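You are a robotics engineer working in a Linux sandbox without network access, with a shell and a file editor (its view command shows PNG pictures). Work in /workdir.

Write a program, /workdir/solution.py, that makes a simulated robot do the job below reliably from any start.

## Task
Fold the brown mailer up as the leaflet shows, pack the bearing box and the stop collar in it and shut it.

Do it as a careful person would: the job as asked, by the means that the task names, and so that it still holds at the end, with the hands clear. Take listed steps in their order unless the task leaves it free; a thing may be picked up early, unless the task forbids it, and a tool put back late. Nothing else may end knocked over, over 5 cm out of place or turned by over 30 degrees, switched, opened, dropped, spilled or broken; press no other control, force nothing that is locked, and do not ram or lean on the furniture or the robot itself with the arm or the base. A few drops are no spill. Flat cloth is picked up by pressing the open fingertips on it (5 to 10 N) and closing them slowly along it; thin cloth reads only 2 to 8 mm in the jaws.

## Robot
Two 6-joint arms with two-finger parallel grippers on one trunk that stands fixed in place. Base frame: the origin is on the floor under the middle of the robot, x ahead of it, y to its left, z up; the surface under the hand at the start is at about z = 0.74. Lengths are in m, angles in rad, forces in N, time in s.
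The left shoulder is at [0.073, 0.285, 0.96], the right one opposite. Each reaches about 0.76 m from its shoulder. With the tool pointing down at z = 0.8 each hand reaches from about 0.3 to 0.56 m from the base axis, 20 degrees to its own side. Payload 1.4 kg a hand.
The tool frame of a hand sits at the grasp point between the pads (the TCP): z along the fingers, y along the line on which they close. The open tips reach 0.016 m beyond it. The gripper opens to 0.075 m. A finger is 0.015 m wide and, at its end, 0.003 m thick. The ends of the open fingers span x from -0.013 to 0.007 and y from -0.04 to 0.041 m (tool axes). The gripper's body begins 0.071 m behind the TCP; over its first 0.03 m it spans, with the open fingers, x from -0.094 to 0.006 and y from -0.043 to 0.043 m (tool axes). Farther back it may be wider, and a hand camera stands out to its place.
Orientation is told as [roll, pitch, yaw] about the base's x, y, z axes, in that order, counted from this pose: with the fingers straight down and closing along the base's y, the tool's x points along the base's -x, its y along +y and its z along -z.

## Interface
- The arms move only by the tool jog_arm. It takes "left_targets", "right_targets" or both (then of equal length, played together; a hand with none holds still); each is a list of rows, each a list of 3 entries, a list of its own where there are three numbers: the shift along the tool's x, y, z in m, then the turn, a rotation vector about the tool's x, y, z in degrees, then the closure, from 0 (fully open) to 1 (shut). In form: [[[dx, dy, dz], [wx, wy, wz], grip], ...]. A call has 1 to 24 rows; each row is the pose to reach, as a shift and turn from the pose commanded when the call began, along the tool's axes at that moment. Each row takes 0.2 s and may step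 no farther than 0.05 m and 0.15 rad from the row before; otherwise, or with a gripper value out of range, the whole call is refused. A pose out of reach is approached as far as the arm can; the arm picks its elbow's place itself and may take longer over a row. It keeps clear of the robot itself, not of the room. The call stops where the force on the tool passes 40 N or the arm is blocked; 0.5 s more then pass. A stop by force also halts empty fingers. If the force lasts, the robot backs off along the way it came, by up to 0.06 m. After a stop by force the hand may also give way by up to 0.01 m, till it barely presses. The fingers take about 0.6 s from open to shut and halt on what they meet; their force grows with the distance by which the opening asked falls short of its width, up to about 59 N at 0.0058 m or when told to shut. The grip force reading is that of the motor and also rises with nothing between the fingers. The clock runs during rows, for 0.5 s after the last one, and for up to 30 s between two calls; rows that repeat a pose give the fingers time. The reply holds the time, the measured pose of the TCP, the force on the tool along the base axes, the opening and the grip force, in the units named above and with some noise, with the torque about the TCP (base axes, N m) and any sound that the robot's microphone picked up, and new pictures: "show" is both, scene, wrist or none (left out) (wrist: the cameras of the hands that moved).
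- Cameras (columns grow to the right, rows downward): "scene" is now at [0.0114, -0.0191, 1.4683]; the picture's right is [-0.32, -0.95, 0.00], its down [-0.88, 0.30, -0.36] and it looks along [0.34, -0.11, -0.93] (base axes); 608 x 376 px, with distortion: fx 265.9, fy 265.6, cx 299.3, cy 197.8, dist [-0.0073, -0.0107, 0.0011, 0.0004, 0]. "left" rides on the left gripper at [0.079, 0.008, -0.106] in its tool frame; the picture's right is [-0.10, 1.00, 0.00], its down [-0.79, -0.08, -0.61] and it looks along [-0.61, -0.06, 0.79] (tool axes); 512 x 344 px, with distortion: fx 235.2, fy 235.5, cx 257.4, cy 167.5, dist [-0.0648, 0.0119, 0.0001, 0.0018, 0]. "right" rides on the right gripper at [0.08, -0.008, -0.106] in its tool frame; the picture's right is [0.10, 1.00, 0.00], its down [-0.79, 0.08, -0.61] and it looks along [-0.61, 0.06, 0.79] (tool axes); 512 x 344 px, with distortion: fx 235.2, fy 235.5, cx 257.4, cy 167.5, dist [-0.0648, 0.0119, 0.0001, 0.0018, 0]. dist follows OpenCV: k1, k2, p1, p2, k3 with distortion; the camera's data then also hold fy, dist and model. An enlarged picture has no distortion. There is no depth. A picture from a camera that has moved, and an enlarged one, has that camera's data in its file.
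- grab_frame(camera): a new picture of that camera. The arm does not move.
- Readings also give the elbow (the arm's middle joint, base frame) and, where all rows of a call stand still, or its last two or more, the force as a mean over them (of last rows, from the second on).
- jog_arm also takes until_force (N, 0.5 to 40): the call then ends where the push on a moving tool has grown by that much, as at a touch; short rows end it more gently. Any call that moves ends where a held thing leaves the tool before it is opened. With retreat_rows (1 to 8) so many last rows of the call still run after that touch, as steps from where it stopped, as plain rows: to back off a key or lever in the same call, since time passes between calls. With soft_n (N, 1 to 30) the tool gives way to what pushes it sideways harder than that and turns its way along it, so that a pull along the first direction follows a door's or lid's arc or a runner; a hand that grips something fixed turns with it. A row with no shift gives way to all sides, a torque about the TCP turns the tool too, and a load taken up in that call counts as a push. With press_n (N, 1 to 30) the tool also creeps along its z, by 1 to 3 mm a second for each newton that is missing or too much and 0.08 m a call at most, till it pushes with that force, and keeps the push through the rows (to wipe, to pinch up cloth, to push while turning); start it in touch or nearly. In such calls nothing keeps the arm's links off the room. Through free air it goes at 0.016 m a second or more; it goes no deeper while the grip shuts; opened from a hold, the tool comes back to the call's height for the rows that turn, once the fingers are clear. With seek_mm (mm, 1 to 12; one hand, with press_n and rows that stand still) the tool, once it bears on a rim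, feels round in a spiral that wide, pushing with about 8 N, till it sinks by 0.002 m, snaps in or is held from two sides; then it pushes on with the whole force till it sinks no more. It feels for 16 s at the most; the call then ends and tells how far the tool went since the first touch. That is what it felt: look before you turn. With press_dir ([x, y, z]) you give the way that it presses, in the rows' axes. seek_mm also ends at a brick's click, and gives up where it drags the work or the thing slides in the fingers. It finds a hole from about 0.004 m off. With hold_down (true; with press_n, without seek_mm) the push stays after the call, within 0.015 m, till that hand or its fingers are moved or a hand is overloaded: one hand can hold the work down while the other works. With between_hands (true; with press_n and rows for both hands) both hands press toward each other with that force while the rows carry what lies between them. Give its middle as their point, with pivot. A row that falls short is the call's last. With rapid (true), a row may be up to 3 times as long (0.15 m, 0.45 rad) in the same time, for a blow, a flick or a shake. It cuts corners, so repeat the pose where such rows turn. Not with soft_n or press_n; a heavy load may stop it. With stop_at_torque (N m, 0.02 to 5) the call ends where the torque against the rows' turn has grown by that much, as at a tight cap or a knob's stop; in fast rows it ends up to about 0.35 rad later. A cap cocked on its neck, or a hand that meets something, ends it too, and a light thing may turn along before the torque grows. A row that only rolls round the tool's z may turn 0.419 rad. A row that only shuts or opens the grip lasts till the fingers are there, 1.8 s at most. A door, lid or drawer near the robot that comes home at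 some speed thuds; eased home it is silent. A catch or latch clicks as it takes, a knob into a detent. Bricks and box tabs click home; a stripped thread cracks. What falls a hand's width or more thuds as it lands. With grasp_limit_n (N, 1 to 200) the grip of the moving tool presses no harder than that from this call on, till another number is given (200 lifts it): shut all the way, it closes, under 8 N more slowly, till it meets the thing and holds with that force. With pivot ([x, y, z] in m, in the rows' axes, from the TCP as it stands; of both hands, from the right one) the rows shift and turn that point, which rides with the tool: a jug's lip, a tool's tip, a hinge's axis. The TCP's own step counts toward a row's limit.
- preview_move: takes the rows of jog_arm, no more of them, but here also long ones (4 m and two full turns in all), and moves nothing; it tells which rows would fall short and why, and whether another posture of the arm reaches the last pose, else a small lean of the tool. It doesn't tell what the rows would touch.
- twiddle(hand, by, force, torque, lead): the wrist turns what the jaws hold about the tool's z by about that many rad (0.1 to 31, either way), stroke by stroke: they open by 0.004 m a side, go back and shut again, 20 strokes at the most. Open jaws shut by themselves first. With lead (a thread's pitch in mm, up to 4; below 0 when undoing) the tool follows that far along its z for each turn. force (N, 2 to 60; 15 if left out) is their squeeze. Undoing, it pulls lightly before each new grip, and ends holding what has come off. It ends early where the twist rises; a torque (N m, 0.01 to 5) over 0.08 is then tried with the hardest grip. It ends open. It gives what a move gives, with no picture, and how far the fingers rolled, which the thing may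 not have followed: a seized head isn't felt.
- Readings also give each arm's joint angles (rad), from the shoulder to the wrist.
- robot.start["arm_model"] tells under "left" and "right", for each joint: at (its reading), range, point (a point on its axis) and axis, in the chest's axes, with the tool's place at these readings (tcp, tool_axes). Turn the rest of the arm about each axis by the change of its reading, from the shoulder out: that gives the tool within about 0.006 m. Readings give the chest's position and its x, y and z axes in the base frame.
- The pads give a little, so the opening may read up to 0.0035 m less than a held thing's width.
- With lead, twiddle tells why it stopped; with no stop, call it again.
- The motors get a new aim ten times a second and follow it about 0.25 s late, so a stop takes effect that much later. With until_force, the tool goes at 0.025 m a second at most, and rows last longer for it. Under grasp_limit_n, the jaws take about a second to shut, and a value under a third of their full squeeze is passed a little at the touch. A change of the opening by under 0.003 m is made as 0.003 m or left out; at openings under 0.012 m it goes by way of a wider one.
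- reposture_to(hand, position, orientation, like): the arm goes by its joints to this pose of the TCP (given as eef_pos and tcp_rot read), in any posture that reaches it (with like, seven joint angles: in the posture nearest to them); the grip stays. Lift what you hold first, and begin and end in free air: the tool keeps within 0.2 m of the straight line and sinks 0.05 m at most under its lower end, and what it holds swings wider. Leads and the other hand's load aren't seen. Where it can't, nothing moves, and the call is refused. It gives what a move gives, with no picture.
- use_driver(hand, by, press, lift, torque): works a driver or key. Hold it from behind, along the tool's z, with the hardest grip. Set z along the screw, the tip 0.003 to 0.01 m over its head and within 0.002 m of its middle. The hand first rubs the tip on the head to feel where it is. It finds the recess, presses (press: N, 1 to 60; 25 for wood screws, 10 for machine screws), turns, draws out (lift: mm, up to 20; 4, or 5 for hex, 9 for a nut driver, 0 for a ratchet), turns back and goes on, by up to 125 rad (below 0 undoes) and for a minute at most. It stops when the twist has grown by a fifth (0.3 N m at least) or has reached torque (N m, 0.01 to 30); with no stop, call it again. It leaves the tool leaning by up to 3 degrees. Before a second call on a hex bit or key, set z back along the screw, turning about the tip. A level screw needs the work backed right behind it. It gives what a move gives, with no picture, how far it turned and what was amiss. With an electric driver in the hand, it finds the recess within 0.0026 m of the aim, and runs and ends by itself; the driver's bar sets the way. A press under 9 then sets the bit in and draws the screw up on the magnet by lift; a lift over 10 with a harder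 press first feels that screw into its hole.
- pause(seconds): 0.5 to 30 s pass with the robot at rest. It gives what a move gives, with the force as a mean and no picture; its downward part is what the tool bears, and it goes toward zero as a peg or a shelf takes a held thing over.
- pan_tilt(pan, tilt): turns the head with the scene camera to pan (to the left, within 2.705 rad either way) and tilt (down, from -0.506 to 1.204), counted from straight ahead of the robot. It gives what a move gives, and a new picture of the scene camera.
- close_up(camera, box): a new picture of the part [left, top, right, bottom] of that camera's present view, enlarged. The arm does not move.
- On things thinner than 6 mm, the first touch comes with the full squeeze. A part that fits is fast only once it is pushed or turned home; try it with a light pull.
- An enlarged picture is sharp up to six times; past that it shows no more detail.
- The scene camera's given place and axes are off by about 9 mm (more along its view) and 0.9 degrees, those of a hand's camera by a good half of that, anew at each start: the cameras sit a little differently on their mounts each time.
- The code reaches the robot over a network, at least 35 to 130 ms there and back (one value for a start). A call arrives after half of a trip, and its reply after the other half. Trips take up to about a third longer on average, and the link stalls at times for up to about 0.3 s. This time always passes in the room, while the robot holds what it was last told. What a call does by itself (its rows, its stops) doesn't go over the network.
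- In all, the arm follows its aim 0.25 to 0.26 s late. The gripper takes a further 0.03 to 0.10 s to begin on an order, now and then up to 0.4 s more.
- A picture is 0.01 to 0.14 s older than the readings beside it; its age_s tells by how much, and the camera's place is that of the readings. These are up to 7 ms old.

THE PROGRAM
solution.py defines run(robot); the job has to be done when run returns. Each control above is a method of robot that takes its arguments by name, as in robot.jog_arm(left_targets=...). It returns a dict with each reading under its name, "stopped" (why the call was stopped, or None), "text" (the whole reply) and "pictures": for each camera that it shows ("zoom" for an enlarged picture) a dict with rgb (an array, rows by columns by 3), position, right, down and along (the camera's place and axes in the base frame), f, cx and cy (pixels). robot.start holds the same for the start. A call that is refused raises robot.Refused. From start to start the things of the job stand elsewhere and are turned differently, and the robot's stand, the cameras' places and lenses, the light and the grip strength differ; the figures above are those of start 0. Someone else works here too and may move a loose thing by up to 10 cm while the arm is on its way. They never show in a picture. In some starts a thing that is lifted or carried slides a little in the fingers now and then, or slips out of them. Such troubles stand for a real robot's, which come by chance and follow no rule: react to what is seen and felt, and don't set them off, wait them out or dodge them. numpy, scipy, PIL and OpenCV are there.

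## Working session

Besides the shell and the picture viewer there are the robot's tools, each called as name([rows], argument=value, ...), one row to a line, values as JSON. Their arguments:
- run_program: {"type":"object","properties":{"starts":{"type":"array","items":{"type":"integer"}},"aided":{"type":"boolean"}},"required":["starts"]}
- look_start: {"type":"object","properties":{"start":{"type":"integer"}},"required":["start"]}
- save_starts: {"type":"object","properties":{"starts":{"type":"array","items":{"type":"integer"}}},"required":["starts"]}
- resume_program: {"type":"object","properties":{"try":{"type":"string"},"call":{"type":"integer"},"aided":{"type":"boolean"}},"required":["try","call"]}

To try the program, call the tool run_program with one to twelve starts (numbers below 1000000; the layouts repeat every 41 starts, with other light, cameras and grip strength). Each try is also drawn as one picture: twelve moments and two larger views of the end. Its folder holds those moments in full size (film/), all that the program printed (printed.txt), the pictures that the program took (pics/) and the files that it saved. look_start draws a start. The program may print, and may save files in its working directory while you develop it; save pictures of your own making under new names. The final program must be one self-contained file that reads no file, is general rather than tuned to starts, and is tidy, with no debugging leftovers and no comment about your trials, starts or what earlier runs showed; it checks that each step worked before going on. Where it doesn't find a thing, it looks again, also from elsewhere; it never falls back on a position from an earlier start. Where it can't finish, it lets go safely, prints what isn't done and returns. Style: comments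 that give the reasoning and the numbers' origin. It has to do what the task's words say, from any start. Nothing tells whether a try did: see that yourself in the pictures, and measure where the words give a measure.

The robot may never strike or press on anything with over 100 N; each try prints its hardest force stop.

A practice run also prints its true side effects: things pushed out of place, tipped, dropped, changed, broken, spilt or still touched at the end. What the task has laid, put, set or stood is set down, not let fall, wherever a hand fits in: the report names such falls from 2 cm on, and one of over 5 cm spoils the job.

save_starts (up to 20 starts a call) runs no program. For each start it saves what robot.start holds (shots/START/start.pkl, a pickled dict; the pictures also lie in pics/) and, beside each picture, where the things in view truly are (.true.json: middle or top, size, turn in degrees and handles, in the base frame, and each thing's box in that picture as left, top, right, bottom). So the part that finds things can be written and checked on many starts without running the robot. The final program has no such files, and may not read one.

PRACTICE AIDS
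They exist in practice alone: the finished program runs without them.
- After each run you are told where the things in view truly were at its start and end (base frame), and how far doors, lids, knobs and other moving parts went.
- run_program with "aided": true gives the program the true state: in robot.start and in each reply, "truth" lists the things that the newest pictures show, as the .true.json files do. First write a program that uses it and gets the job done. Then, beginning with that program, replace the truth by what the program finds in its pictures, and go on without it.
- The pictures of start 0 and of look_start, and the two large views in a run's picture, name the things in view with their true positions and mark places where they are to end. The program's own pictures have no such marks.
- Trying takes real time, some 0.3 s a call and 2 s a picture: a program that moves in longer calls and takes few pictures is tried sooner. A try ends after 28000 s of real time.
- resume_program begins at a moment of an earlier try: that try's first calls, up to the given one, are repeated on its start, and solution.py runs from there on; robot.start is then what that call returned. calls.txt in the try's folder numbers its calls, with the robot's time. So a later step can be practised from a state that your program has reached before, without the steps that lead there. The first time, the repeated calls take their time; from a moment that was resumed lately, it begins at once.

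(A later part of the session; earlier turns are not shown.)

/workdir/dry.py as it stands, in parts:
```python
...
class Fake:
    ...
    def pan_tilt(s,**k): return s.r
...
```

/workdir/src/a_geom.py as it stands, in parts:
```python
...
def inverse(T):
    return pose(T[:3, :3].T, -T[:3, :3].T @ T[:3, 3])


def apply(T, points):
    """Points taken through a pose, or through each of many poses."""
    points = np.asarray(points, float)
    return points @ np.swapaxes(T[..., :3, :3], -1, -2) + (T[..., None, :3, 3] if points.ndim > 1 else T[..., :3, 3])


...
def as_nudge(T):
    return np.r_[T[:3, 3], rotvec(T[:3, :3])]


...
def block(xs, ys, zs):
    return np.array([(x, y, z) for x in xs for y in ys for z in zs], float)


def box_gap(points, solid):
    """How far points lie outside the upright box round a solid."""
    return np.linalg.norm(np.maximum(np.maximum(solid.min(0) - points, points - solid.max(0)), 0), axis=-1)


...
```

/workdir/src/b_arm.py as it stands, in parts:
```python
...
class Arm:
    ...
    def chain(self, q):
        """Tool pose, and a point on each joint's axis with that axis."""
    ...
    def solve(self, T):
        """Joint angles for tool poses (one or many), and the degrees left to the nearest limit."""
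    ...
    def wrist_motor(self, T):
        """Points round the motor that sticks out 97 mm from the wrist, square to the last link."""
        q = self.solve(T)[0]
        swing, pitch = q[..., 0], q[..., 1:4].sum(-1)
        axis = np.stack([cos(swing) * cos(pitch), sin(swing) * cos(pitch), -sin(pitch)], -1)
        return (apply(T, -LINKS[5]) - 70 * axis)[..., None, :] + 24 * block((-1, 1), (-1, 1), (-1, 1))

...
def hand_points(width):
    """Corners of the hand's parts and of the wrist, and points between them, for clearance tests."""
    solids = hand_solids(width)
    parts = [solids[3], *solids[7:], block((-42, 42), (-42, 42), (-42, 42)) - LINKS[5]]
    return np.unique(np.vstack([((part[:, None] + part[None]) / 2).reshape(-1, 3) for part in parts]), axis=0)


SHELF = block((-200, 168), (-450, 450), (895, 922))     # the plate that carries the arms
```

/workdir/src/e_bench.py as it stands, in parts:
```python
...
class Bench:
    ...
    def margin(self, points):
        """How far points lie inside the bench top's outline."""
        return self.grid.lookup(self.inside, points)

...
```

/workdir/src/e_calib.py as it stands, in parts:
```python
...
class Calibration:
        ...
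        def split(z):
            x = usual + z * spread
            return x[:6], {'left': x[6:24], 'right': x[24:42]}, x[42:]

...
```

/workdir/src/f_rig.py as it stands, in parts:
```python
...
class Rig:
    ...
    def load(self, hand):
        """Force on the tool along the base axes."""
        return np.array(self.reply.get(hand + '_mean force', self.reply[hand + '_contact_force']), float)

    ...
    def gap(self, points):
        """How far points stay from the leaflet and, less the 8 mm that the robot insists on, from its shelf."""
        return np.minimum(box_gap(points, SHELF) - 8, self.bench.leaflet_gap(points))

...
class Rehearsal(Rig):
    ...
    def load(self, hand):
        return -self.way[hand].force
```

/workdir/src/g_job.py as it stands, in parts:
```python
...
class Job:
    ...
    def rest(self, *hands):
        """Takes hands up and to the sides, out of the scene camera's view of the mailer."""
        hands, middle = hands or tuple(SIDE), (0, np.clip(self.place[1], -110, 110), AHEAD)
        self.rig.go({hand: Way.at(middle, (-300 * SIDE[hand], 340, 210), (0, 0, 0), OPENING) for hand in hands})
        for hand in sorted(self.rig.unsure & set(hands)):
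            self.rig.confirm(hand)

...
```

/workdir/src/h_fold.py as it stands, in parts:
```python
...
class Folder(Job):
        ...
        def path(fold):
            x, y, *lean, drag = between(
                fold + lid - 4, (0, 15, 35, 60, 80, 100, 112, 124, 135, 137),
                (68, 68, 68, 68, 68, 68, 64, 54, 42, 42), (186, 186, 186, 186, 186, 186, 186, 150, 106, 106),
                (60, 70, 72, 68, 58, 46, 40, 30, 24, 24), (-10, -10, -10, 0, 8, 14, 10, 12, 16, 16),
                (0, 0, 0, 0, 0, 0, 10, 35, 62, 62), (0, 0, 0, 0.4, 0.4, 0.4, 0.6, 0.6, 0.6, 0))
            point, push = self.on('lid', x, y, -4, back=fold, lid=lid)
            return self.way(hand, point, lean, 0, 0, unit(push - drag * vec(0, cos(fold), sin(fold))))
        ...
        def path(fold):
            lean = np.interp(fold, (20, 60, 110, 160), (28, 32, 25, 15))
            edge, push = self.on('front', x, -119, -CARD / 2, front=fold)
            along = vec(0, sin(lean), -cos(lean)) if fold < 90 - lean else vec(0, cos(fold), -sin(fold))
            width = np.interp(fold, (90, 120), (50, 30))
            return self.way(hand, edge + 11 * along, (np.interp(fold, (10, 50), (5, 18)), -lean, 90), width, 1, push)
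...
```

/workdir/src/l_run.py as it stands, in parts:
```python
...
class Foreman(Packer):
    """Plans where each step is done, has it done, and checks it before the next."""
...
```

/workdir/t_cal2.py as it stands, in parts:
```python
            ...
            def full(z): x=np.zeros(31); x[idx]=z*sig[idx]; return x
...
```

```bash
cd /workdir; grep -h "robot's body" runs/*/log.txt | wc -l; for s in 0 3 4 6 7 9 14; do ls runs/074_start$s/state_*.pkl | tail -1; done; cat > /tmp/b1.py <<'E'
import sys; sys.path.insert(0,'/workdir/src'); sys.path.insert(0,'/workdir')
from l_run import *
import pickle,glob
np.set_printoptions(precision=0,suppress=True)
for s,n,hand in ((0,204,'right'),(3,None,'right'),(4,None,'right'),(7,None,'left'),(9,None,'right'),(14,None,'right'),(6,'x','right')):
    fs=sorted(glob.glob(f'runs/074_start{s}/state_*.pkl'),key=lambda f:int(f.split('_')[-1][:-4]))
    j=pickle.load(open(fs[-1] if n!='x' else fs[-3],'rb'))
    w=j.way(hand,(110,-112,17),(53,-22,-25))
    a=j.rig.arms[hand]; T=j.rig.aim(hand,w); q=a.solve(T)[0]; _,P,ax=a.chain(q)
    print(s,j.place,'q',q,'tcp',T[:3,3],'P',P[2:5].tolist().__repr__()[:0],P[2],P[3],P[4],'motor',a.wrist_motor(T).mean(0), 'gap',box_gap(a.wrist_motor(T),SHELF).min().round(), box_gap(apply(T,hand_points(0)),SHELF).min().round())
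E
python3 /tmp/b1.py; grep -h "robot's body" runs/*/log.txt | cut -c1-160 | sort | uniq -c | head -30
```

```text
16
runs/074_start0/state_78.pkl
runs/074_start3/state_88.pkl
runs/074_start4/state_90.pkl
runs/074_start6/state_90.pkl
runs/074_start7/state_79.pkl
runs/074_start9/state_94.pkl
runs/074_start14/state_264.pkl
0 [389. -14. -93.] q [  7.  42. 162. -62. -45.  51.] tcp [ 271. -130.  761.] P  [ 254. -276. 1158.] [ 209. -281.  909.] [ 254. -276.  851.] motor [ 309. -269.  894.] gap 117.0 34.0
3 [413.  -8. -97.] q [ 14.  46. 166. -82. -38.  66.] tcp [ 277. -108.  773.] P  [ 264. -249. 1143.] [ 187. -268.  903.] [ 242. -254.  856.] motor [ 286. -243.  909.] gap 94.0 25.0
4 [401.  -3. -91.] q [  8.  40. 161. -61. -47.  53.] tcp [ 285. -123.  774.] P  [ 247. -275. 1163.] [ 219. -279.  912.] [ 267. -272.  857.] motor [ 319. -266.  903.] gap 127.0 26.0
7 [391.  16. -87.] q [ -6.  42. 164. -65.  46. -54.] tcp [267. 131. 767.] P  [ 255.  278. 1156.] [202. 284. 910.] [248. 279. 852.] motor [303. 273. 896.] gap 111.0 25.0
9 [428. -78. -96.] q [ -8.  38. 157. -46. -51.  35.] tcp [ 304. -189.  761.] P  [ 240. -326. 1169.] [ 233. -325.  917.] [ 271. -331.  853.] motor [ 330. -339.  888.] gap 138.0 42.0
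14 [393. -12. 268.] q [  7.  41. 164. -66. -48.  55.] tcp [ 271. -126.  775.] P  [ 252. -277. 1159.] [ 204. -283.  912.] [ 252. -277.  856.] motor [ 304. -271.  902.] gap 112.0 22.0
6 [438. -49. -93.] q [ -2.  38. 153. -42. -52.  41.] tcp [ 313. -161.  769.] P  [ 241. -307. 1169.] [ 256. -308.  917.] [ 295. -309.  854.] motor [ 355. -312.  890.] gap 163.0 33.0
      1   > 136 right hand out of reach, approached as far as the arm can: row 5 (row 5: the arm would meet the robot's body; short by 0.018 m and 0.07 rad)
      1   > 139 right hand out of reach, approached as far as the arm can: row 1 (row 1: the arm would meet the robot's body; short by 0.015 m and 0.052 rad)
      1   > 140 right hand out of reach, approached as far as the arm can: row 1 (row 1: the arm would meet the robot's body; short by 0.005 m and 0.017 rad)
      1   > 141 right hand out of reach, approached as far as the arm can: row 1 (row 1: the arm would meet the robot's body; short by 0.009 m and 0.122 rad)
      1   > 208 right hand out of reach, approached as far as the arm can: row 10 (row 10: the arm would meet the robot's body; short by 0.038 m and 0.0 rad)
      1   > 209 right hand out of reach, approached as far as the arm can: row 4 (row 4: the arm would meet the robot's body; short by 0.021 m and 0.0 rad)
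      1   > 216 left hand out of reach, approached as far as the arm can: row 10 (row 10: the arm would meet the robot's body; short by 0.042 m and 0.0 rad)
      1   > 217 left hand out of reach, approached as far as the arm can: row 4 (row 4: the arm would meet the robot's body; short by 0.019 m and 0.0 rad)
      1   > 217 right hand out of reach, approached as far as the arm can: row 10 (row 10: the arm would meet the robot's body; short by 0.004 m and 0.0 rad)
      1   > 218 right hand out of reach, approached as far as the arm can: row 4 (row 4: the arm would meet the robot's body; short by 0.022 m and 0.0 rad)
      1   > 220 right hand out of reach, approached as far as the arm can: row 10 (row 10: the arm would meet the robot's body; short by 0.019 m and 0.0 rad)
      1   > 221 right hand out of reach, approached as far as the arm can: row 4 (row 4: the arm would meet the robot's body; short by 0.021 m and 0.0 rad)
      1   > 226 right hand out of reach, approached as far as the arm can: row 10 (row 10: the arm would meet the robot's body; short by 0.018 m and 0.0 rad)
      1   > 227 right hand out of reach, approached as far as the arm can: row 4 (row 4: the arm would meet the robot's body; short by 0.024 m and 0.0 rad)
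      1   > 268 right hand out of reach, approached as far as the arm can: row 10 (row 10: the arm would meet the robot's body; short by 0.037 m and 0.0 rad)
      1   > 269 right hand out of reach, approached as far as the arm can: row 4 (row 4: the arm would meet the robot's body; short by 0.021 m and 0.0 rad)
```

```bash
cd /workdir; cp solution.py /tmp/sol_main.py; cat solution.py; cat > solution.py <<'E'
import sys; sys.path.insert(0,'/workdir/src'); sys.path.insert(0,'/workdir')
from l_run import *
import pickle
def run(robot):
    j=Foreman(robot); rig=j.rig; j.place=vec(400,0,-90); j.rest()
    rng=np.random.default_rng(1); out=[]; hand='right'; a=rig.arms[hand]
    while len(out)<420:
        p=vec(rng.uniform(215,380),rng.uniform(-380,60),TABLE+rng.uniform(0,130))
        w=Way(np.r_[p,0,0,0,rng.uniform(-15,65),rng.uniform(-40,15),rng.uniform(-80,100),rng.choice([0,75]),0])
        T=a.aim(w.pose)
        if a.margin(w.pose)<2: continue
        q=a.solve(T)[0]; P=a.chain(q)[1]
        g=min(box_gap(apply(T,hand_points(75.)),SHELF).min(),box_gap(a.wrist_motor(T),SHELF).min())
        g4=box_gap(P[3],SHELF)
        if not (0<g<30 and g4>30 or g>10 and 30<g4<100): continue
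        sh=as_nudge(inverse(rig.commanded[hand])@T)
        try:
            r=robot.preview_move(right_targets=[[(sh[:3]/1000).tolist(),sh[3:].tolist(),1-w.width/75]])
            out.append((T,w.width,r['text']))
        except robot.Refused as e: out.append((T,w.width,'REF '+str(e)))
    pickle.dump(out,open('probe.pkl','wb'))
    robot.pan_tilt(pan=2.5,tilt=-0.5)
E
```

```text
import sys; sys.path.insert(0,'/workdir/src')
from l_run import *
def run(robot):
    j=Foreman(robot)
    try:
        j.prepare(); j.work(); log('FINISHED')
    except Exception:
        import traceback; log(traceback.format_exc()[-700:])
    finally:
        robot.pan_tilt(pan=2.5,tilt=-0.5)
```

run_program(starts=[0], aided=true)

```text
start 0: the program ran to its end; ended at 26 s after 422 calls; force stops 0; side effects: none; picture: runs/075_start0/film.png
truly, at the start (base frame, m): brown mailer middle [0.36, -0.095, 0.741], turned -21.0 degrees; bearing box middle [0.224, 0.201, 0.749], turned -160.0 degrees; brown mailer inside top [0.361, -0.091, 0.743], turned -21.0 degrees; stop collar middle [0.279, -0.403, 0.748], turned -154.0 degrees; brown mailer left back ear middle [0.283, 0.027, 0.741], turned to 0.0 degrees (shut 90.0, open 0.0); brown mailer front wall middle [0.329, -0.177, 0.741], turned to 0.0 degrees (shut 90.0, open 0.0); brown mailer left outer wall middle [0.243, -0.051, 0.741], turned to -0.0 degrees (shut 90.0, open 0.0); brown mailer left wall top middle [0.21, -0.039, 0.741], turned to -0.0 degrees (shut 90.0, open 0.0); brown mailer left lid wing middle [0.323, 0.106, 0.741], turned to 0.0 degrees (shut 90.0, open 0.0); brown mailer left inner wall middle [0.178, -0.027, 0.741], turned to 0.0 degrees (shut 90.0, open 0.0); brown mailer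 back wall middle [0.391, -0.012, 0.741], turned to -0.0 degrees (shut 90.0, open 0.0); brown mailer right front ear middle [0.437, -0.217, 0.741], turned to -0.0 degrees (shut 90.0, open 0.0); brown mailer left front ear middle [0.222, -0.136, 0.741], turned to -0.0 degrees (shut 90.0, open 0.0); brown mailer lid middle [0.421, 0.068, 0.741], turned to -0.0 degrees (shut 90.0, open 0.0); brown mailer right outer wall middle [0.477, -0.139, 0.741], turned to -0.0 degrees (shut 90.0, open 0.0); brown mailer right wall top middle [0.509, -0.151, 0.741], turned to 0.0 degrees (shut 90.0, open 0.0)
truly, at the end (base frame, m): brown mailer middle [0.36, -0.095, 0.741], turned -21.0 degrees; bearing box middle [0.224, 0.201, 0.749], turned -160.0 degrees; brown mailer inside top [0.361, -0.091, 0.743], turned -21.0 degrees; stop collar middle [0.279, -0.403, 0.748], turned -154.0 degrees; brown mailer front wall middle [0.329, -0.177, 0.741], turned to 0.0 degrees (shut 90.0, open 0.0); brown mailer right front ear middle [0.437, -0.217, 0.741], turned to -0.0 degrees (shut 90.0, open 0.0); brown mailer tuck flap middle [0.45, 0.146, 0.741], turned to -0.0 degrees (shut 90.0, open 0.0); brown mailer left lid wing middle [0.323, 0.106, 0.741], turned to 0.0 degrees (shut 90.0, open 0.0); brown mailer left front ear middle [0.222, -0.136, 0.741], turned to -0.0 degrees (shut 90.0, open 0.0); brown mailer right outer wall middle [0.477, -0.139, 0.741], turned to -0.0 degrees (shut 90.0, open 0.0); brown mailer right wall top middle [0.509, -0.151, 0.741], turned to 0.0 degrees (shut 90.0, open 0.0); brown mailer right inner wall middle [0.541, -0.163, 0.741], turned to 0.0 degrees (shut 90.0, open 0.0); brown mailer lid middle [0.421, 0.068, 0.741], turned to -0.0 degrees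 (shut 90.0, open 0.0); brown mailer left outer wall middle [0.243, -0.051, 0.741], turned to -0.0 degrees (shut 90.0, open 0.0); brown mailer left back ear middle [0.283, 0.027, 0.741], turned to 0.0 degrees (shut 90.0, open 0.0); brown mailer left wall top middle [0.21, -0.039, 0.741], turned to -0.0 degrees (shut 90.0, open 0.0)
truly, parts that move: brown mailer left back ear turns from 90 (shut) to 0 (open) degrees: 0 at the start, 0 to 0 on the way, 0 at the end; brown mailer front wall turns from 90 (shut) to 0 (open) degrees: 0 at the start, 0 to 0 on the way, 0 at the end; brown mailer left outer wall turns from 90 (shut) to 0 (open) degrees: -0 at the start, -0 to -0 on the way, -0 at the end; brown mailer left wall top turns from 90 (shut) to 0 (open) degrees: -0 at the start, -0 to -0 on the way, -0 at the end; brown mailer left lid wing turns from 90 (shut) to 0 (open) degrees: 0 at the start, 0 to 0 on the way, 0 at the end; brown mailer left inner wall turns from 90 (shut) to 0 (open) degrees: 0 at the start, 0 to 0 on the way, 0 at the end; brown mailer back wall turns from 90 (shut) to 0 (open) degrees: -0 at the start, -0 to -0 on the way, -0 at the end; brown mailer right front ear turns from 90 (shut) to 0 (open) degrees: -0 at the start, -0 to -0 on the way, -0 at the end
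```

```bash
cd /workdir; cp /tmp/sol_main.py solution.py; cat > /tmp/b2.py <<'E'
import sys; sys.path.insert(0,'/workdir/src'); sys.path.insert(0,'/workdir')
from l_run import *
import pickle,re,collections
np.set_printoptions(precision=0,suppress=True)
out=pickle.load(open('runs/075_start0/probe.pkl','rb'))
c=collections.Counter(re.sub(r'[-\d.]+','#',t)[:200] for _,_,t in out)
for k,v in c.most_common(8): print(v,k)
a=Arm('right'); rows=[]
for T,w,t in out:
    q=a.solve(T)[0]; P=a.chain(q)[1]
    g=min(box_gap(apply(T,hand_points(75.)),SHELF).min(),box_gap(a.wrist_motor(T),SHELF).min())
    rows.append((g,box_gap(P[3],SHELF),'body' in t,q[2],*P[3]))
R=np.array(rows)
import matplotlib; matplotlib.use('Agg'); import matplotlib.pyplot as plt
f,ax=plt.subplots(1,3,figsize=(15,5))
ax[0].scatter(R[:,0],R[:,1],c=R[:,2],s=12,cmap='coolwarm'); ax[0].set_xlim(0,80); ax[0].set_ylim(20,140)
m=R[:,0]>15
ax[1].scatter(R[m,4],R[m,6],c=R[m,2],s=12,cmap='coolwarm'); ax[2].scatter(R[m,4],R[m,5],c=R[m,2],s=12,cmap='coolwarm')
plt.savefig('v/p.png',dpi=80)
E
python3 /tmp/b2.py
```

```text
335 every row is in reach
84 right hand would fall short: row # (row #: the arm would meet the robot's body; short by # m and # rad; no clear posture reaches the last pose from here; it does with the tool turned by [#, #, #] rad 
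1 right hand would fall short: row # (row #: the arm would meet the robot's body; short by # m and # rad; another posture of the arm reaches the last pose)Traceback (most recent call last):
  File "/tmp/b2.py", line 14, in <module>
    import matplotlib; matplotlib.use('Agg'); import matplotlib.pyplot as plt
    ^^^^^^^^^^^^^^^^^
ModuleNotFoundError: No module named 'matplotlib'
```

View /workdir/v/p.png

```text
The path /workdir/v/p.png does not exist. Please provide a valid path.
```

```bash
cd /workdir; cat > /tmp/b2.py <<'E'
import sys; sys.path.insert(0,'/workdir/src'); sys.path.insert(0,'/workdir')
from l_run import *
import pickle,re,collections
np.set_printoptions(precision=0,suppress=True)
out=pickle.load(open('runs/075_start0/probe.pkl','rb'))
a=Arm('right'); rows=[]
for T,w,t in out:
    q=a.solve(T)[0]; P=a.chain(q)[1]
    g=min(box_gap(apply(T,hand_points(75.)),SHELF).min(),box_gap(a.wrist_motor(T),SHELF).min())
    m=re.search(r'short by ([\d.]+) m',t)
    rows.append((g,box_gap(P[3],SHELF),'body' in t,q[2],*P[3],1000*float(m.group(1)) if m else 0,q[3]))
R=np.array(rows)
im=np.full((500,1500,3),255,np.uint8)
def sc(k,x,y,c,xl,yl):
    for u,v,b in zip(x,y,c):
        cv2.circle(im,(int(500*k+20+460*(u-xl[0])/(xl[1]-xl[0])),int(480-460*(v-yl[0])/(yl[1]-yl[0]))),3,(0,0,255) if b else (255,120,0),-1)
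    for t in np.linspace(0,1,6):
        cv2.putText(im,'%.0f'%(xl[0]+t*(xl[1]-xl[0])),(int(500*k+10+460*t),495),0,.4,(0,0,0)); cv2.putText(im,'%.0f'%(yl[0]+t*(yl[1]-yl[0])),(500*k,int(480-460*t)),0,.4,(0,0,0))
m=(R[:,0]<80)&(R[:,1]<140); sc(0,R[m,0],R[m,1],R[m,2],(0,80),(20,140))
m=(R[:,0]>15)&(R[:,4]<300); sc(1,R[m,4],R[m,6],R[m,2],(150,300),(850,1050)); sc(2,R[m,4],R[m,3],R[m,2],(150,300),(130,180))
cv2.imwrite('v/p.png',im)
E
python3 /tmp/b2.py
```

```text
(no output)
```

View /workdir/v/p.png

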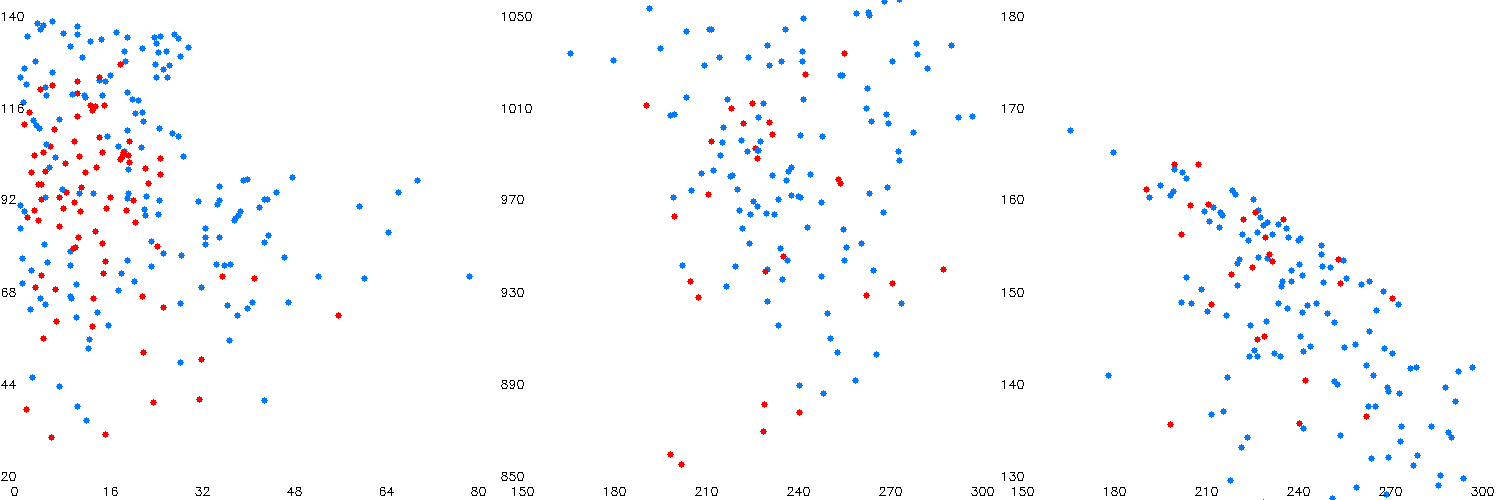

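```bash
cd /workdir; cat > /tmp/b3.py <<'E'
import sys; sys.path.insert(0,'/workdir/src'); sys.path.insert(0,'/workdir')
from l_run import *
import pickle,re,collections
np.set_printoptions(precision=0,suppress=True)
out=pickle.load(open('runs/075_start0/probe.pkl','rb'))
a=Arm('right'); rows=[]
names=['cam','rail back','rail front','wrist','J4','finger']
pts=[];lab=[]
for T,w,t in out:
    q=a.solve(T)[0]; P=a.chain(q)[1]
    pts.append([apply(T,(80,0,-112)),min(apply(T,block((-94,),(-46,46),(-75,))),key=lambda p:p[0]),min(apply(T,block((6,),(-46,46),(-75,))),key=lambda p:p[0]),P[4],P[3],apply(T,(0,0,0))]); lab.append('body' in t)
pts=np.array(pts); lab=np.array(lab)
im=np.full((1000,1500,3),255,np.uint8)
def sc(k,x,y,c,xl,yl,name):
    ox,oy=500*(k%3),500*(k//3)
    for u,v,b in zip(x,y,c):
        if xl[0]<u<xl[1] and yl[0]<v<yl[1]: cv2.circle(im,(int(ox+20+460*(u-xl[0])/(xl[1]-xl[0])),int(oy+480-460*(v-yl[0])/(yl[1]-yl[0]))),3,(0,0,255) if b else (255,120,0),-1)
    for t in np.linspace(0,1,7):
        cv2.putText(im,'%.0f'%(xl[0]+t*(xl[1]-xl[0])),(int(ox+10+460*t),oy+495),0,.4,(0,0,0)); cv2.putText(im,'%.0f'%(yl[0]+t*(yl[1]-yl[0])),(ox,int(oy+480-460*t)),0,.4,(0,0,0))
    cv2.putText(im,name,(ox+200,oy+20),0,.6,(0,0,0))
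for k,n in enumerate(names): sc(k,pts[:,k,0],pts[:,k,2],lab,(80,380),(760,1060),n)
cv2.imwrite('v/p.png',im)
E
python3 /tmp/b3.py
```

```text
(no output)
```

View /workdir/v/p.png

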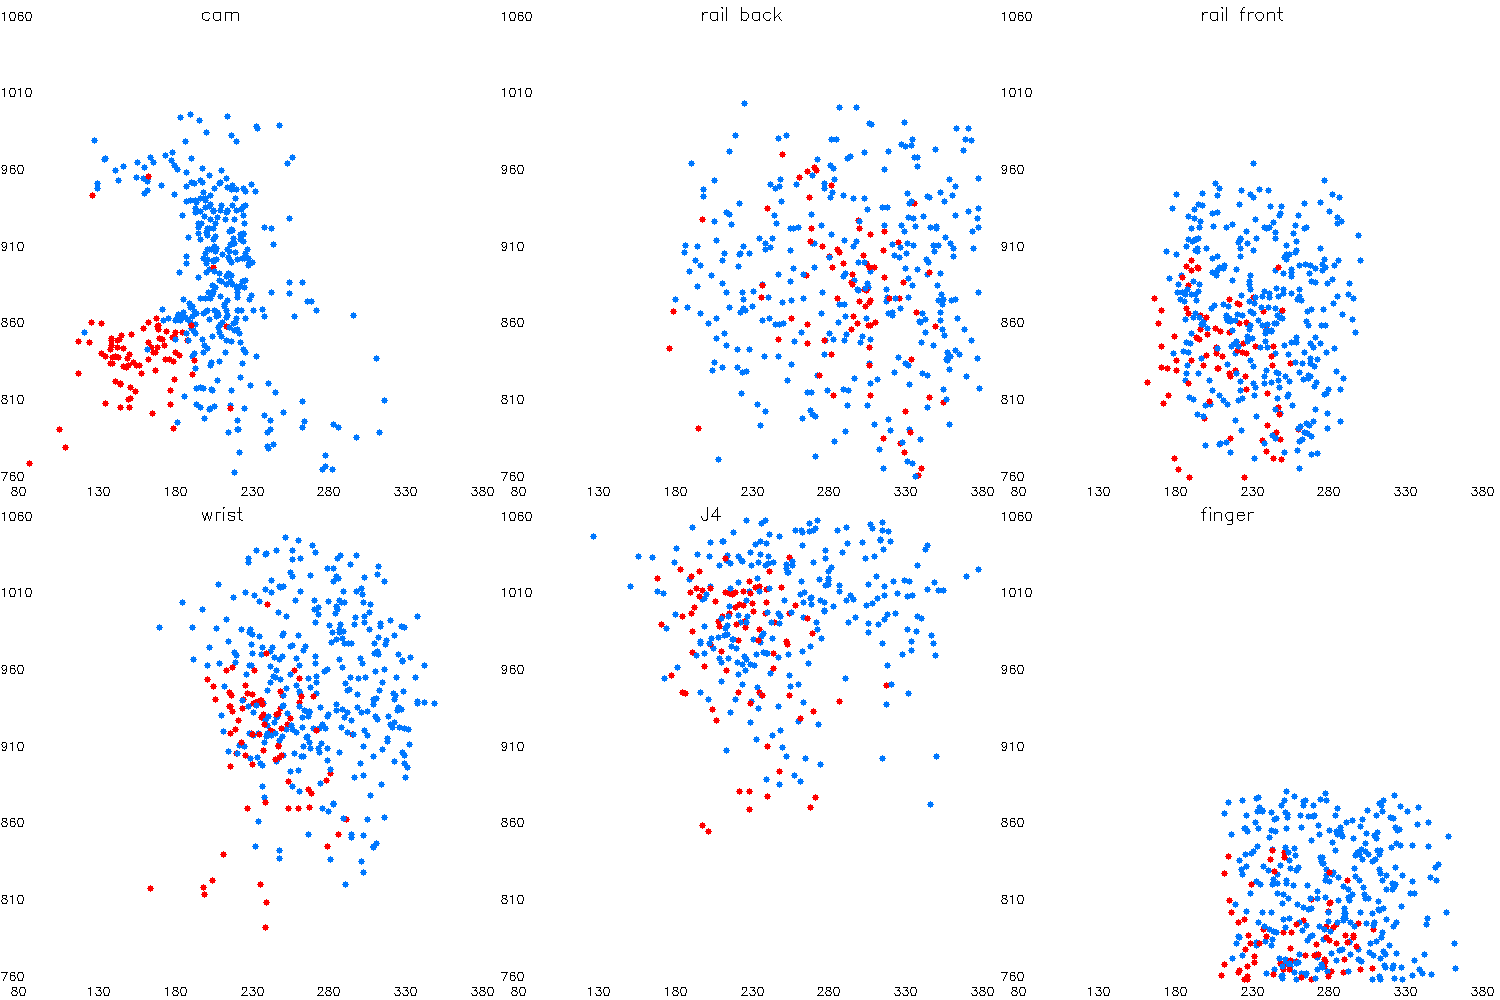

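```bash
cd /workdir; cat >> /tmp/b3.py <<'E'
im[:]=255
m=pts[:,0,2]<870
sc(0,pts[m,0,0],pts[m,0,1],lab[m],(80,320),(-480,120),'cam low xy')
sh=np.array([1000*float(re.search(r'short by ([\d.]+) m',t).group(1)) if 'body' in t else 0 for _,_,t in out])
sc(1,pts[m,0,0],sh[m],lab[m],(80,320),(-1,300),'short vs x')
m=(pts[:,0,0]>195)
sc(2,pts[m,4,0],pts[m,4,2],lab[m],(140,320),(820,1060),'J4 where cam x>195')
for p,s,o in zip(pts[m&lab],sh[m&lab],np.array(out,object)[m&lab]): print(*p,s)
j=pickle.load(open('runs/074_start0/state_204.pkl','rb'))
for pl in ((389,-14,-93),(428,-78,-96),(438,-49,-93)):
  j.place=vec(*pl)
  for x in (180,145,110):
    w=j.way('right',(x,-112,17),(53,-22,-25)); T=j.rig.aim('right',w); P=a.chain(a.solve(T)[0])[1]; print(pl,x,'cam',apply(T,(80,0,-112)),'J4',P[3],'wrist',P[4])
cv2.imwrite('v/p.png',im[:500])
E
python3 /tmp/b3.py
```

```text
[ 206. -273.  899.] [ 196. -423.  794.] [ 176. -333.  832.] [ 231. -406.  901.] [ 245. -414.  973.] [ 222. -300.  765.] 6.0
[ 217. -254.  807.] [180. -86. 870.] [ 177. -169.  815.] [ 218. -181.  920.] [ 192. -200.  987.] [ 229. -126.  758.] 9.0
[ 215. -344.  860.] [ 177. -165.  845.] [ 172. -264.  834.] [ 222. -228.  929.] [ 220. -229. 1003.] [ 217. -252.  759.] 19.0
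(389, -14, -93) 180 cam [ 156. -249.  828.] J4 [ 228. -340.  923.] wrist [ 248. -345.  852.]
(389, -14, -93) 145 cam [ 158. -214.  827.] J4 [ 215. -308.  916.] wrist [ 250. -310.  851.]
(389, -14, -93) 110 cam [ 160. -179.  827.] J4 [ 207. -281.  909.] wrist [ 252. -275.  851.]
(428, -78, -96) 180 cam [ 183. -300.  829.] J4 [ 267. -399.  926.] wrist [ 270. -400.  852.]
(428, -78, -96) 145 cam [ 186. -265.  828.] J4 [ 255. -360.  923.] wrist [ 274. -366.  852.]
(428, -78, -96) 110 cam [ 190. -231.  827.] J4 [ 245. -326.  917.] wrist [ 278. -331.  851.]
(438, -49, -93) 180 cam [ 205. -284.  829.] J4 [ 287. -376.  925.] wrist [ 297. -380.  852.]
(438, -49, -93) 145 cam [ 207. -249.  828.] J4 [ 275. -340.  921.] wrist [ 299. -345.  851.]
(438, -49, -93) 110 cam [ 209. -214.  827.] J4 [ 265. -309.  915.] wrist [ 301. -310.  851.]
```

View /workdir/v/p.png

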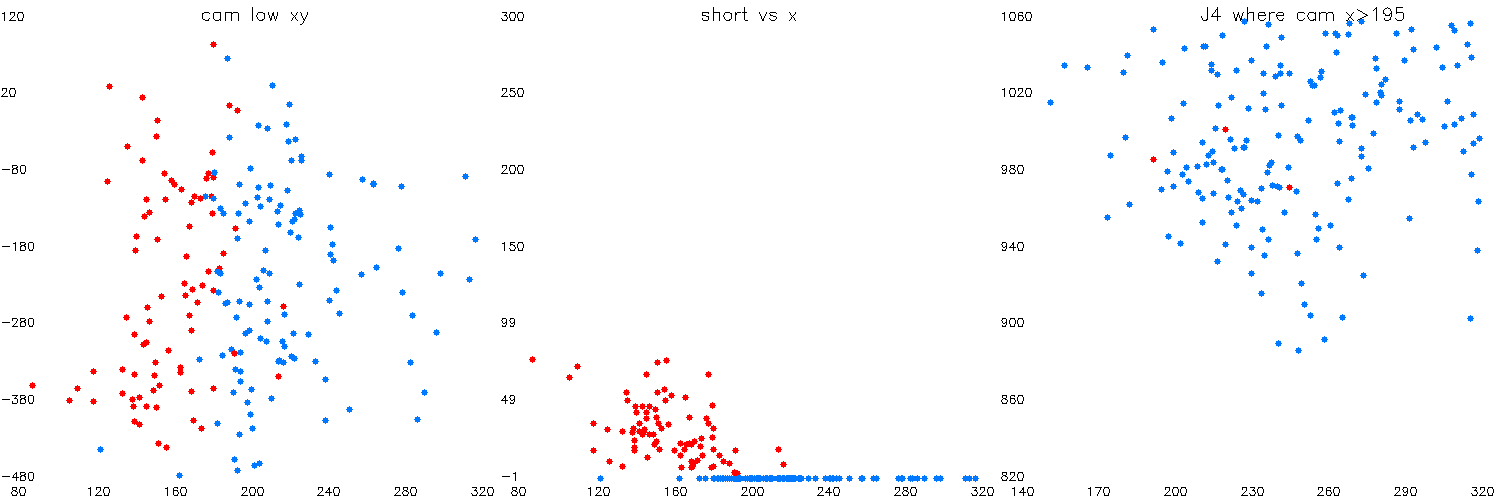

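```bash
cd /workdir; cat > /tmp/b4.py <<'E'
import sys; sys.path.insert(0,'/workdir/src'); sys.path.insert(0,'/workdir')
from l_run import *
import pickle,re
out=pickle.load(open('runs/075_start0/probe.pkl','rb')); a=Arm('right')
B=block((-200,150),(-430,430),(600,922))
g=np.array([min(box_gap(apply(T,hand_points(75.)),B).min(),box_gap(a.wrist_motor(T),B).min())-18 for T,w,t in out]); lab=np.array(['body' in t for _,_,t in out])
for lo in range(-18,20,3): m=(g>=lo)&(g<lo+3); print(lo,m.sum(),lab[m].sum())
print(np.sort(g[lab])[-8:].round())
E
python3 /tmp/b4.py; cat /tmp/m8.py; grep -n SHELF src/*.py
```

```text
-18 92 75
-15 20 8
-12 8 1
-9 14 1
-6 14 0
-3 20 0
0 25 0
3 30 0
6 32 0
9 23 0
12 28 0
15 22 0
18 26 0
[-14. -14. -14. -14. -13. -13.  -9.  -8.]
import sys,time; sys.path.insert(0,'/workdir'); sys.path.insert(0,'/workdir/src')
from l_run import *
import i_shut,dev,maps,l_run; i_shut.Packer=Packer
ims=[]
for s in range(10):
    j=pickle.load(open(f'surv/{s}.pkl','rb')); j.__class__=Foreman; rig=j.rig; rig.bench=Bench(rig.overview,j.place); j.angles={}; j.items=goods()
    for it in j.items: it.place=vec(*maps.items(s)[it.name],0)
    t=time.time(); j.map_reach(); out=[]; l_run.log=lambda *a:out.append(f'{a[3].astype(int)}{a[4]}x{a[5]}/{a[6]}')
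    P=[]
    for h in('right','left'): out.append('\n   '+h[0]); P.append(j.plan(h)); out.append(round(P[-1][0]))
    _,sc,ground=max(P,key=lambda p:p[0]); g=rig.bench.grid; D=g.distance(g.fill(ground))
    sp=[j.free_spot(it,lambda p:g.lookup(D,p)) for it in j.items]
    print(s,j.place.round(),round(time.time()-t),*out,[(g.lookup(D,it.place).round(),p,g.lookup(D,p).round()) for it,p in zip(j.items,sp)])
    rig.bench.from_leaflet=1-rig.bench.behind_leaflet*1; maps.B[s]=(rig.bench,j.place); im=maps.draw(s); M=(D<=0)[:250,30:420][::-1,::-1]; im[M]=im[M]*.7+(0,60,0)
    for p in sp: i=g.index(p); cv2.circle(im,(int(419-i[1]),int(249-i[0])),7,(0,0,255),2)
    ims.append(im)
maps.sheet(ims,4,.8)
src/b_arm.py:132:SHELF = block((-200, 168), (-450, 450), (895, 922))     # the plate that carries the arms
src/f_rig.py:186:        return np.minimum(box_gap(points, SHELF) - 8, self.bench.leaflet_gap(points))
src/f_rig.py:208:        solids = [SHELF]
src/f_rig.py:251:                d['table '+h]=P[h][far,2].min()-TABLE+5; d['shelf '+h]=np.linalg.norm(np.maximum(np.maximum(SHELF.min(0)-P[h],P[h]-SHELF.max(0)),0),axis=1).min()
```

```bash
cd /workdir; python3 - <<'E'
import re
p='src/a_geom.py'; s=open(p).read()
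s=s.replace('''    """How far points lie outside the upright box round a solid."""
    return np.linalg.norm(np.maximum(np.maximum(solid.min(0) - points, points - solid.max(0)), 0), axis=-1)''','''    """How far points lie outside the upright box round a solid; inside, it is negative."""
    return np.maximum(solid.min(0) - points, points - solid.max(0)).max(-1)''')
open(p,'w').write(s)
p='src/b_arm.py'; s=open(p).read()
s=s.replace('''# the plate that carries the arms
''','''# the plate that carries the arms
BODY = block((-200, 164), (-440, 440), (0, 925))        # what the robot keeps its hands out of, by preview_move
''')
open(p,'w').write(s)
p='src/f_rig.py'; s=open(p).read()
s=s.replace('''"""How far points stay from the leaflet and, less the 8 mm that the robot insists on, from its shelf."""
        return np.minimum(box_gap(points, SHELF) - 8, self''','''"""How far points stay from the robot's body and from the leaflet."""
        return np.minimum(box_gap(points, BODY), self''')
s=s.replace("d['shelf '+h]=np.linalg.norm(np.maximum(np.maximum(SHELF.min(0)-P[h],P[h]-SHELF.max(0)),0),axis=1).min()","d['body '+h]=box_gap(P[h],BODY).min()+8")
open(p,'w').write(s)
E
grep -n box_gap src/*.py | cut -c1-140; python3 /tmp/m8.py 2>&1 | cut -c1-260
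```

```text
src/a_geom.py:106:def box_gap(points, solid):
src/f_rig.py:186:        return np.minimum(box_gap(points, BODY), self.bench.leaflet_gap(points))
src/f_rig.py:251:                d['table '+h]=P[h][far,2].min()-TABLE+5; d['body '+h]=box_gap(P[h],BODY).min()+8
src/k_goods.py:24:            gap = min(box_gap(points, solid).min() for solid in hand_solids(OPENING))
0 [355. -94. -20.] 9 
   r [320 -30 -90]33x1/1 [ 450  -15 -106]26x4/1 [460 -30 -90]38x5/1 [390 -15 -92]21x3/0 -20 
   l [320 -45 -65]33x1/1 [440  15 -88]17x5/1 [460  15 -90]38x4/1 [380   0 -90]21x3/0 -20 [(29.0, array([300, 320]), 73.0), (101.0, array([ 300, -400]), 90.0)]
1 [ 280.  -21. -105.] 9 
   r [ 300  -15 -106]30x1/1 [440  15 -94]18x5/1 [460  15 -90]38x4/1 [400 -30 -94]18x3/0 -20 
   l [310 -45 -86]30x1/1 [440  45 -84]17x5/1 [460  45 -90]38x4/1 [390 -30 -94]17x3/0 -20 [(-8.0, array([320, 380]), 72.0), (24.0, array([ 460, -400]), 64.0)]
2 [ 300.  -71. -122.] 8 
   r [ 320  -90 -106]47x1/1 [440 -30 -96]20x5/1 [460 -30 -90]38x4/1 [370 -15 -92]21x3/0 -20 
   l [310 -60 -84]30x1/1 [440  30 -86]21x5/1 [460  30 -90]38x4/1 [370 -15 -92]22x3/0 -20 [(14.0, array([300, 320]), 59.0), (55.0, array([ 340, -420]), 62.0)]
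3 [ 408.    6. -103.] 5 
   r [ 370   30 -115]36x1/1 [ 440   60 -100]17x4/1 [ 450 -105  -92]15x5/1 [360 -45 -96]16x3/0 -20 
   l [340 -15 -98]0x1/1 [450  15 -82]28x4/1 [ 420   45 -100]26x2/1 [470  45 -94]27x3/1 [360 -45 -96]16x3/0 -40 [(12.0, array([560, 300]), 42.0), (-26.0, array([ 320, -460]), 64.0)]
4 [ 376. -136.   38.] 8 
   r [310 -75 -94]30x1/2 [ 450  -45 -106]26x4/1 [460 -60 -90]38x5/1 [400   0 -90]18x3/0 -20 
   l [450 120 -74]18x5/2 [460  75 -94]20x5/1 [400   0 -90]19x3/0 -15 [(-88.0, array([320, 420]), 60.0), (114.0, array([ 300, -420]), 122.0)]
5 [ 238.   14. -115.] 10 
   r [ 290   90 -100]20x1/1 [ 450  120 -100]25x1/1 [ 410  -75 -115]22x3/1 [450 -15 -90]28x5/1 [380 -30 -94]17x3/0 -25 
   l [290 105 -80]20x1/1 [440  75 -82]18x4/1 [ 390  -30 -106]30x2/1 [430 -60 -84]30x3/1 [370 -45 -96]18x3/0 -25 [(87.0, array([300, 420]), 78.0), (-4.0, array([ 320, -460]), 67.0)]
6 [466. -63. -77.] 5 
   r [410 -75 -98]31x1/1 [ 470  -75 -100]24x4/1 [470 -75 -90]31x5/1 [390  15 -88]18x3/0 -20 
   l [430 120 -74]29x1/1 [470  75 -80]24x4/1 [470  75 -88]38x5/1 [390  15 -88]17x3/0 -20 [(4.0, array([540, 340]), 64.0), (12.0, array([ 500, -500]), 72.0)]
7 [ 310. -179. -107.] 9 
   r [ 300   75 -106]30x1/1 [ 460   75 -106]32x1/1 [ 410  -30 -100]13x4/1 [460 -45 -90]38x4/1 [390  30 -86]20x3/0 -27 
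   l [440 120 -74]16x5/3 [ 430   30 -100]35x2/1 [430  15 -84]30x3/1 [390  30 -86]21x3/0 -20 [(-11.0, array([300, 440]), 58.0), (120.0, array([ 460, -480]), 112.0)]
8 [ 377. -188.  -69.] 7 
   r [ 360 -120 -100]31x1/1 [450 -45 -96]30x5/1 [460 -45 -90]38x4/1 [370  15 -88]21x3/0 -20 
   l [340 -60 -74]36x1/1 [450   0 -90]21x9/1 [370  15 -88]21x3/0 -15 [(-41.0, array([340, 360]), 61.0), (49.0, array([ 540, -440]), 70.0)]
9 [336.  14. -95.] 8 
   r [330  15 -96]36x1/0 [440 -75 -96]20x5/1 [460 -75 -90]38x4/1 [390 -15 -92]21x3/0 -20 
   l [330  15 -96]31x1/0 [440  30 -88]12x5/1 [460  30 -90]38x4/1 [390   0 -90]21x3/0 -23 [(-11.0, array([440, 340]), 68.0), (-118.0, array([ 300, -420]), 69.0)]
```

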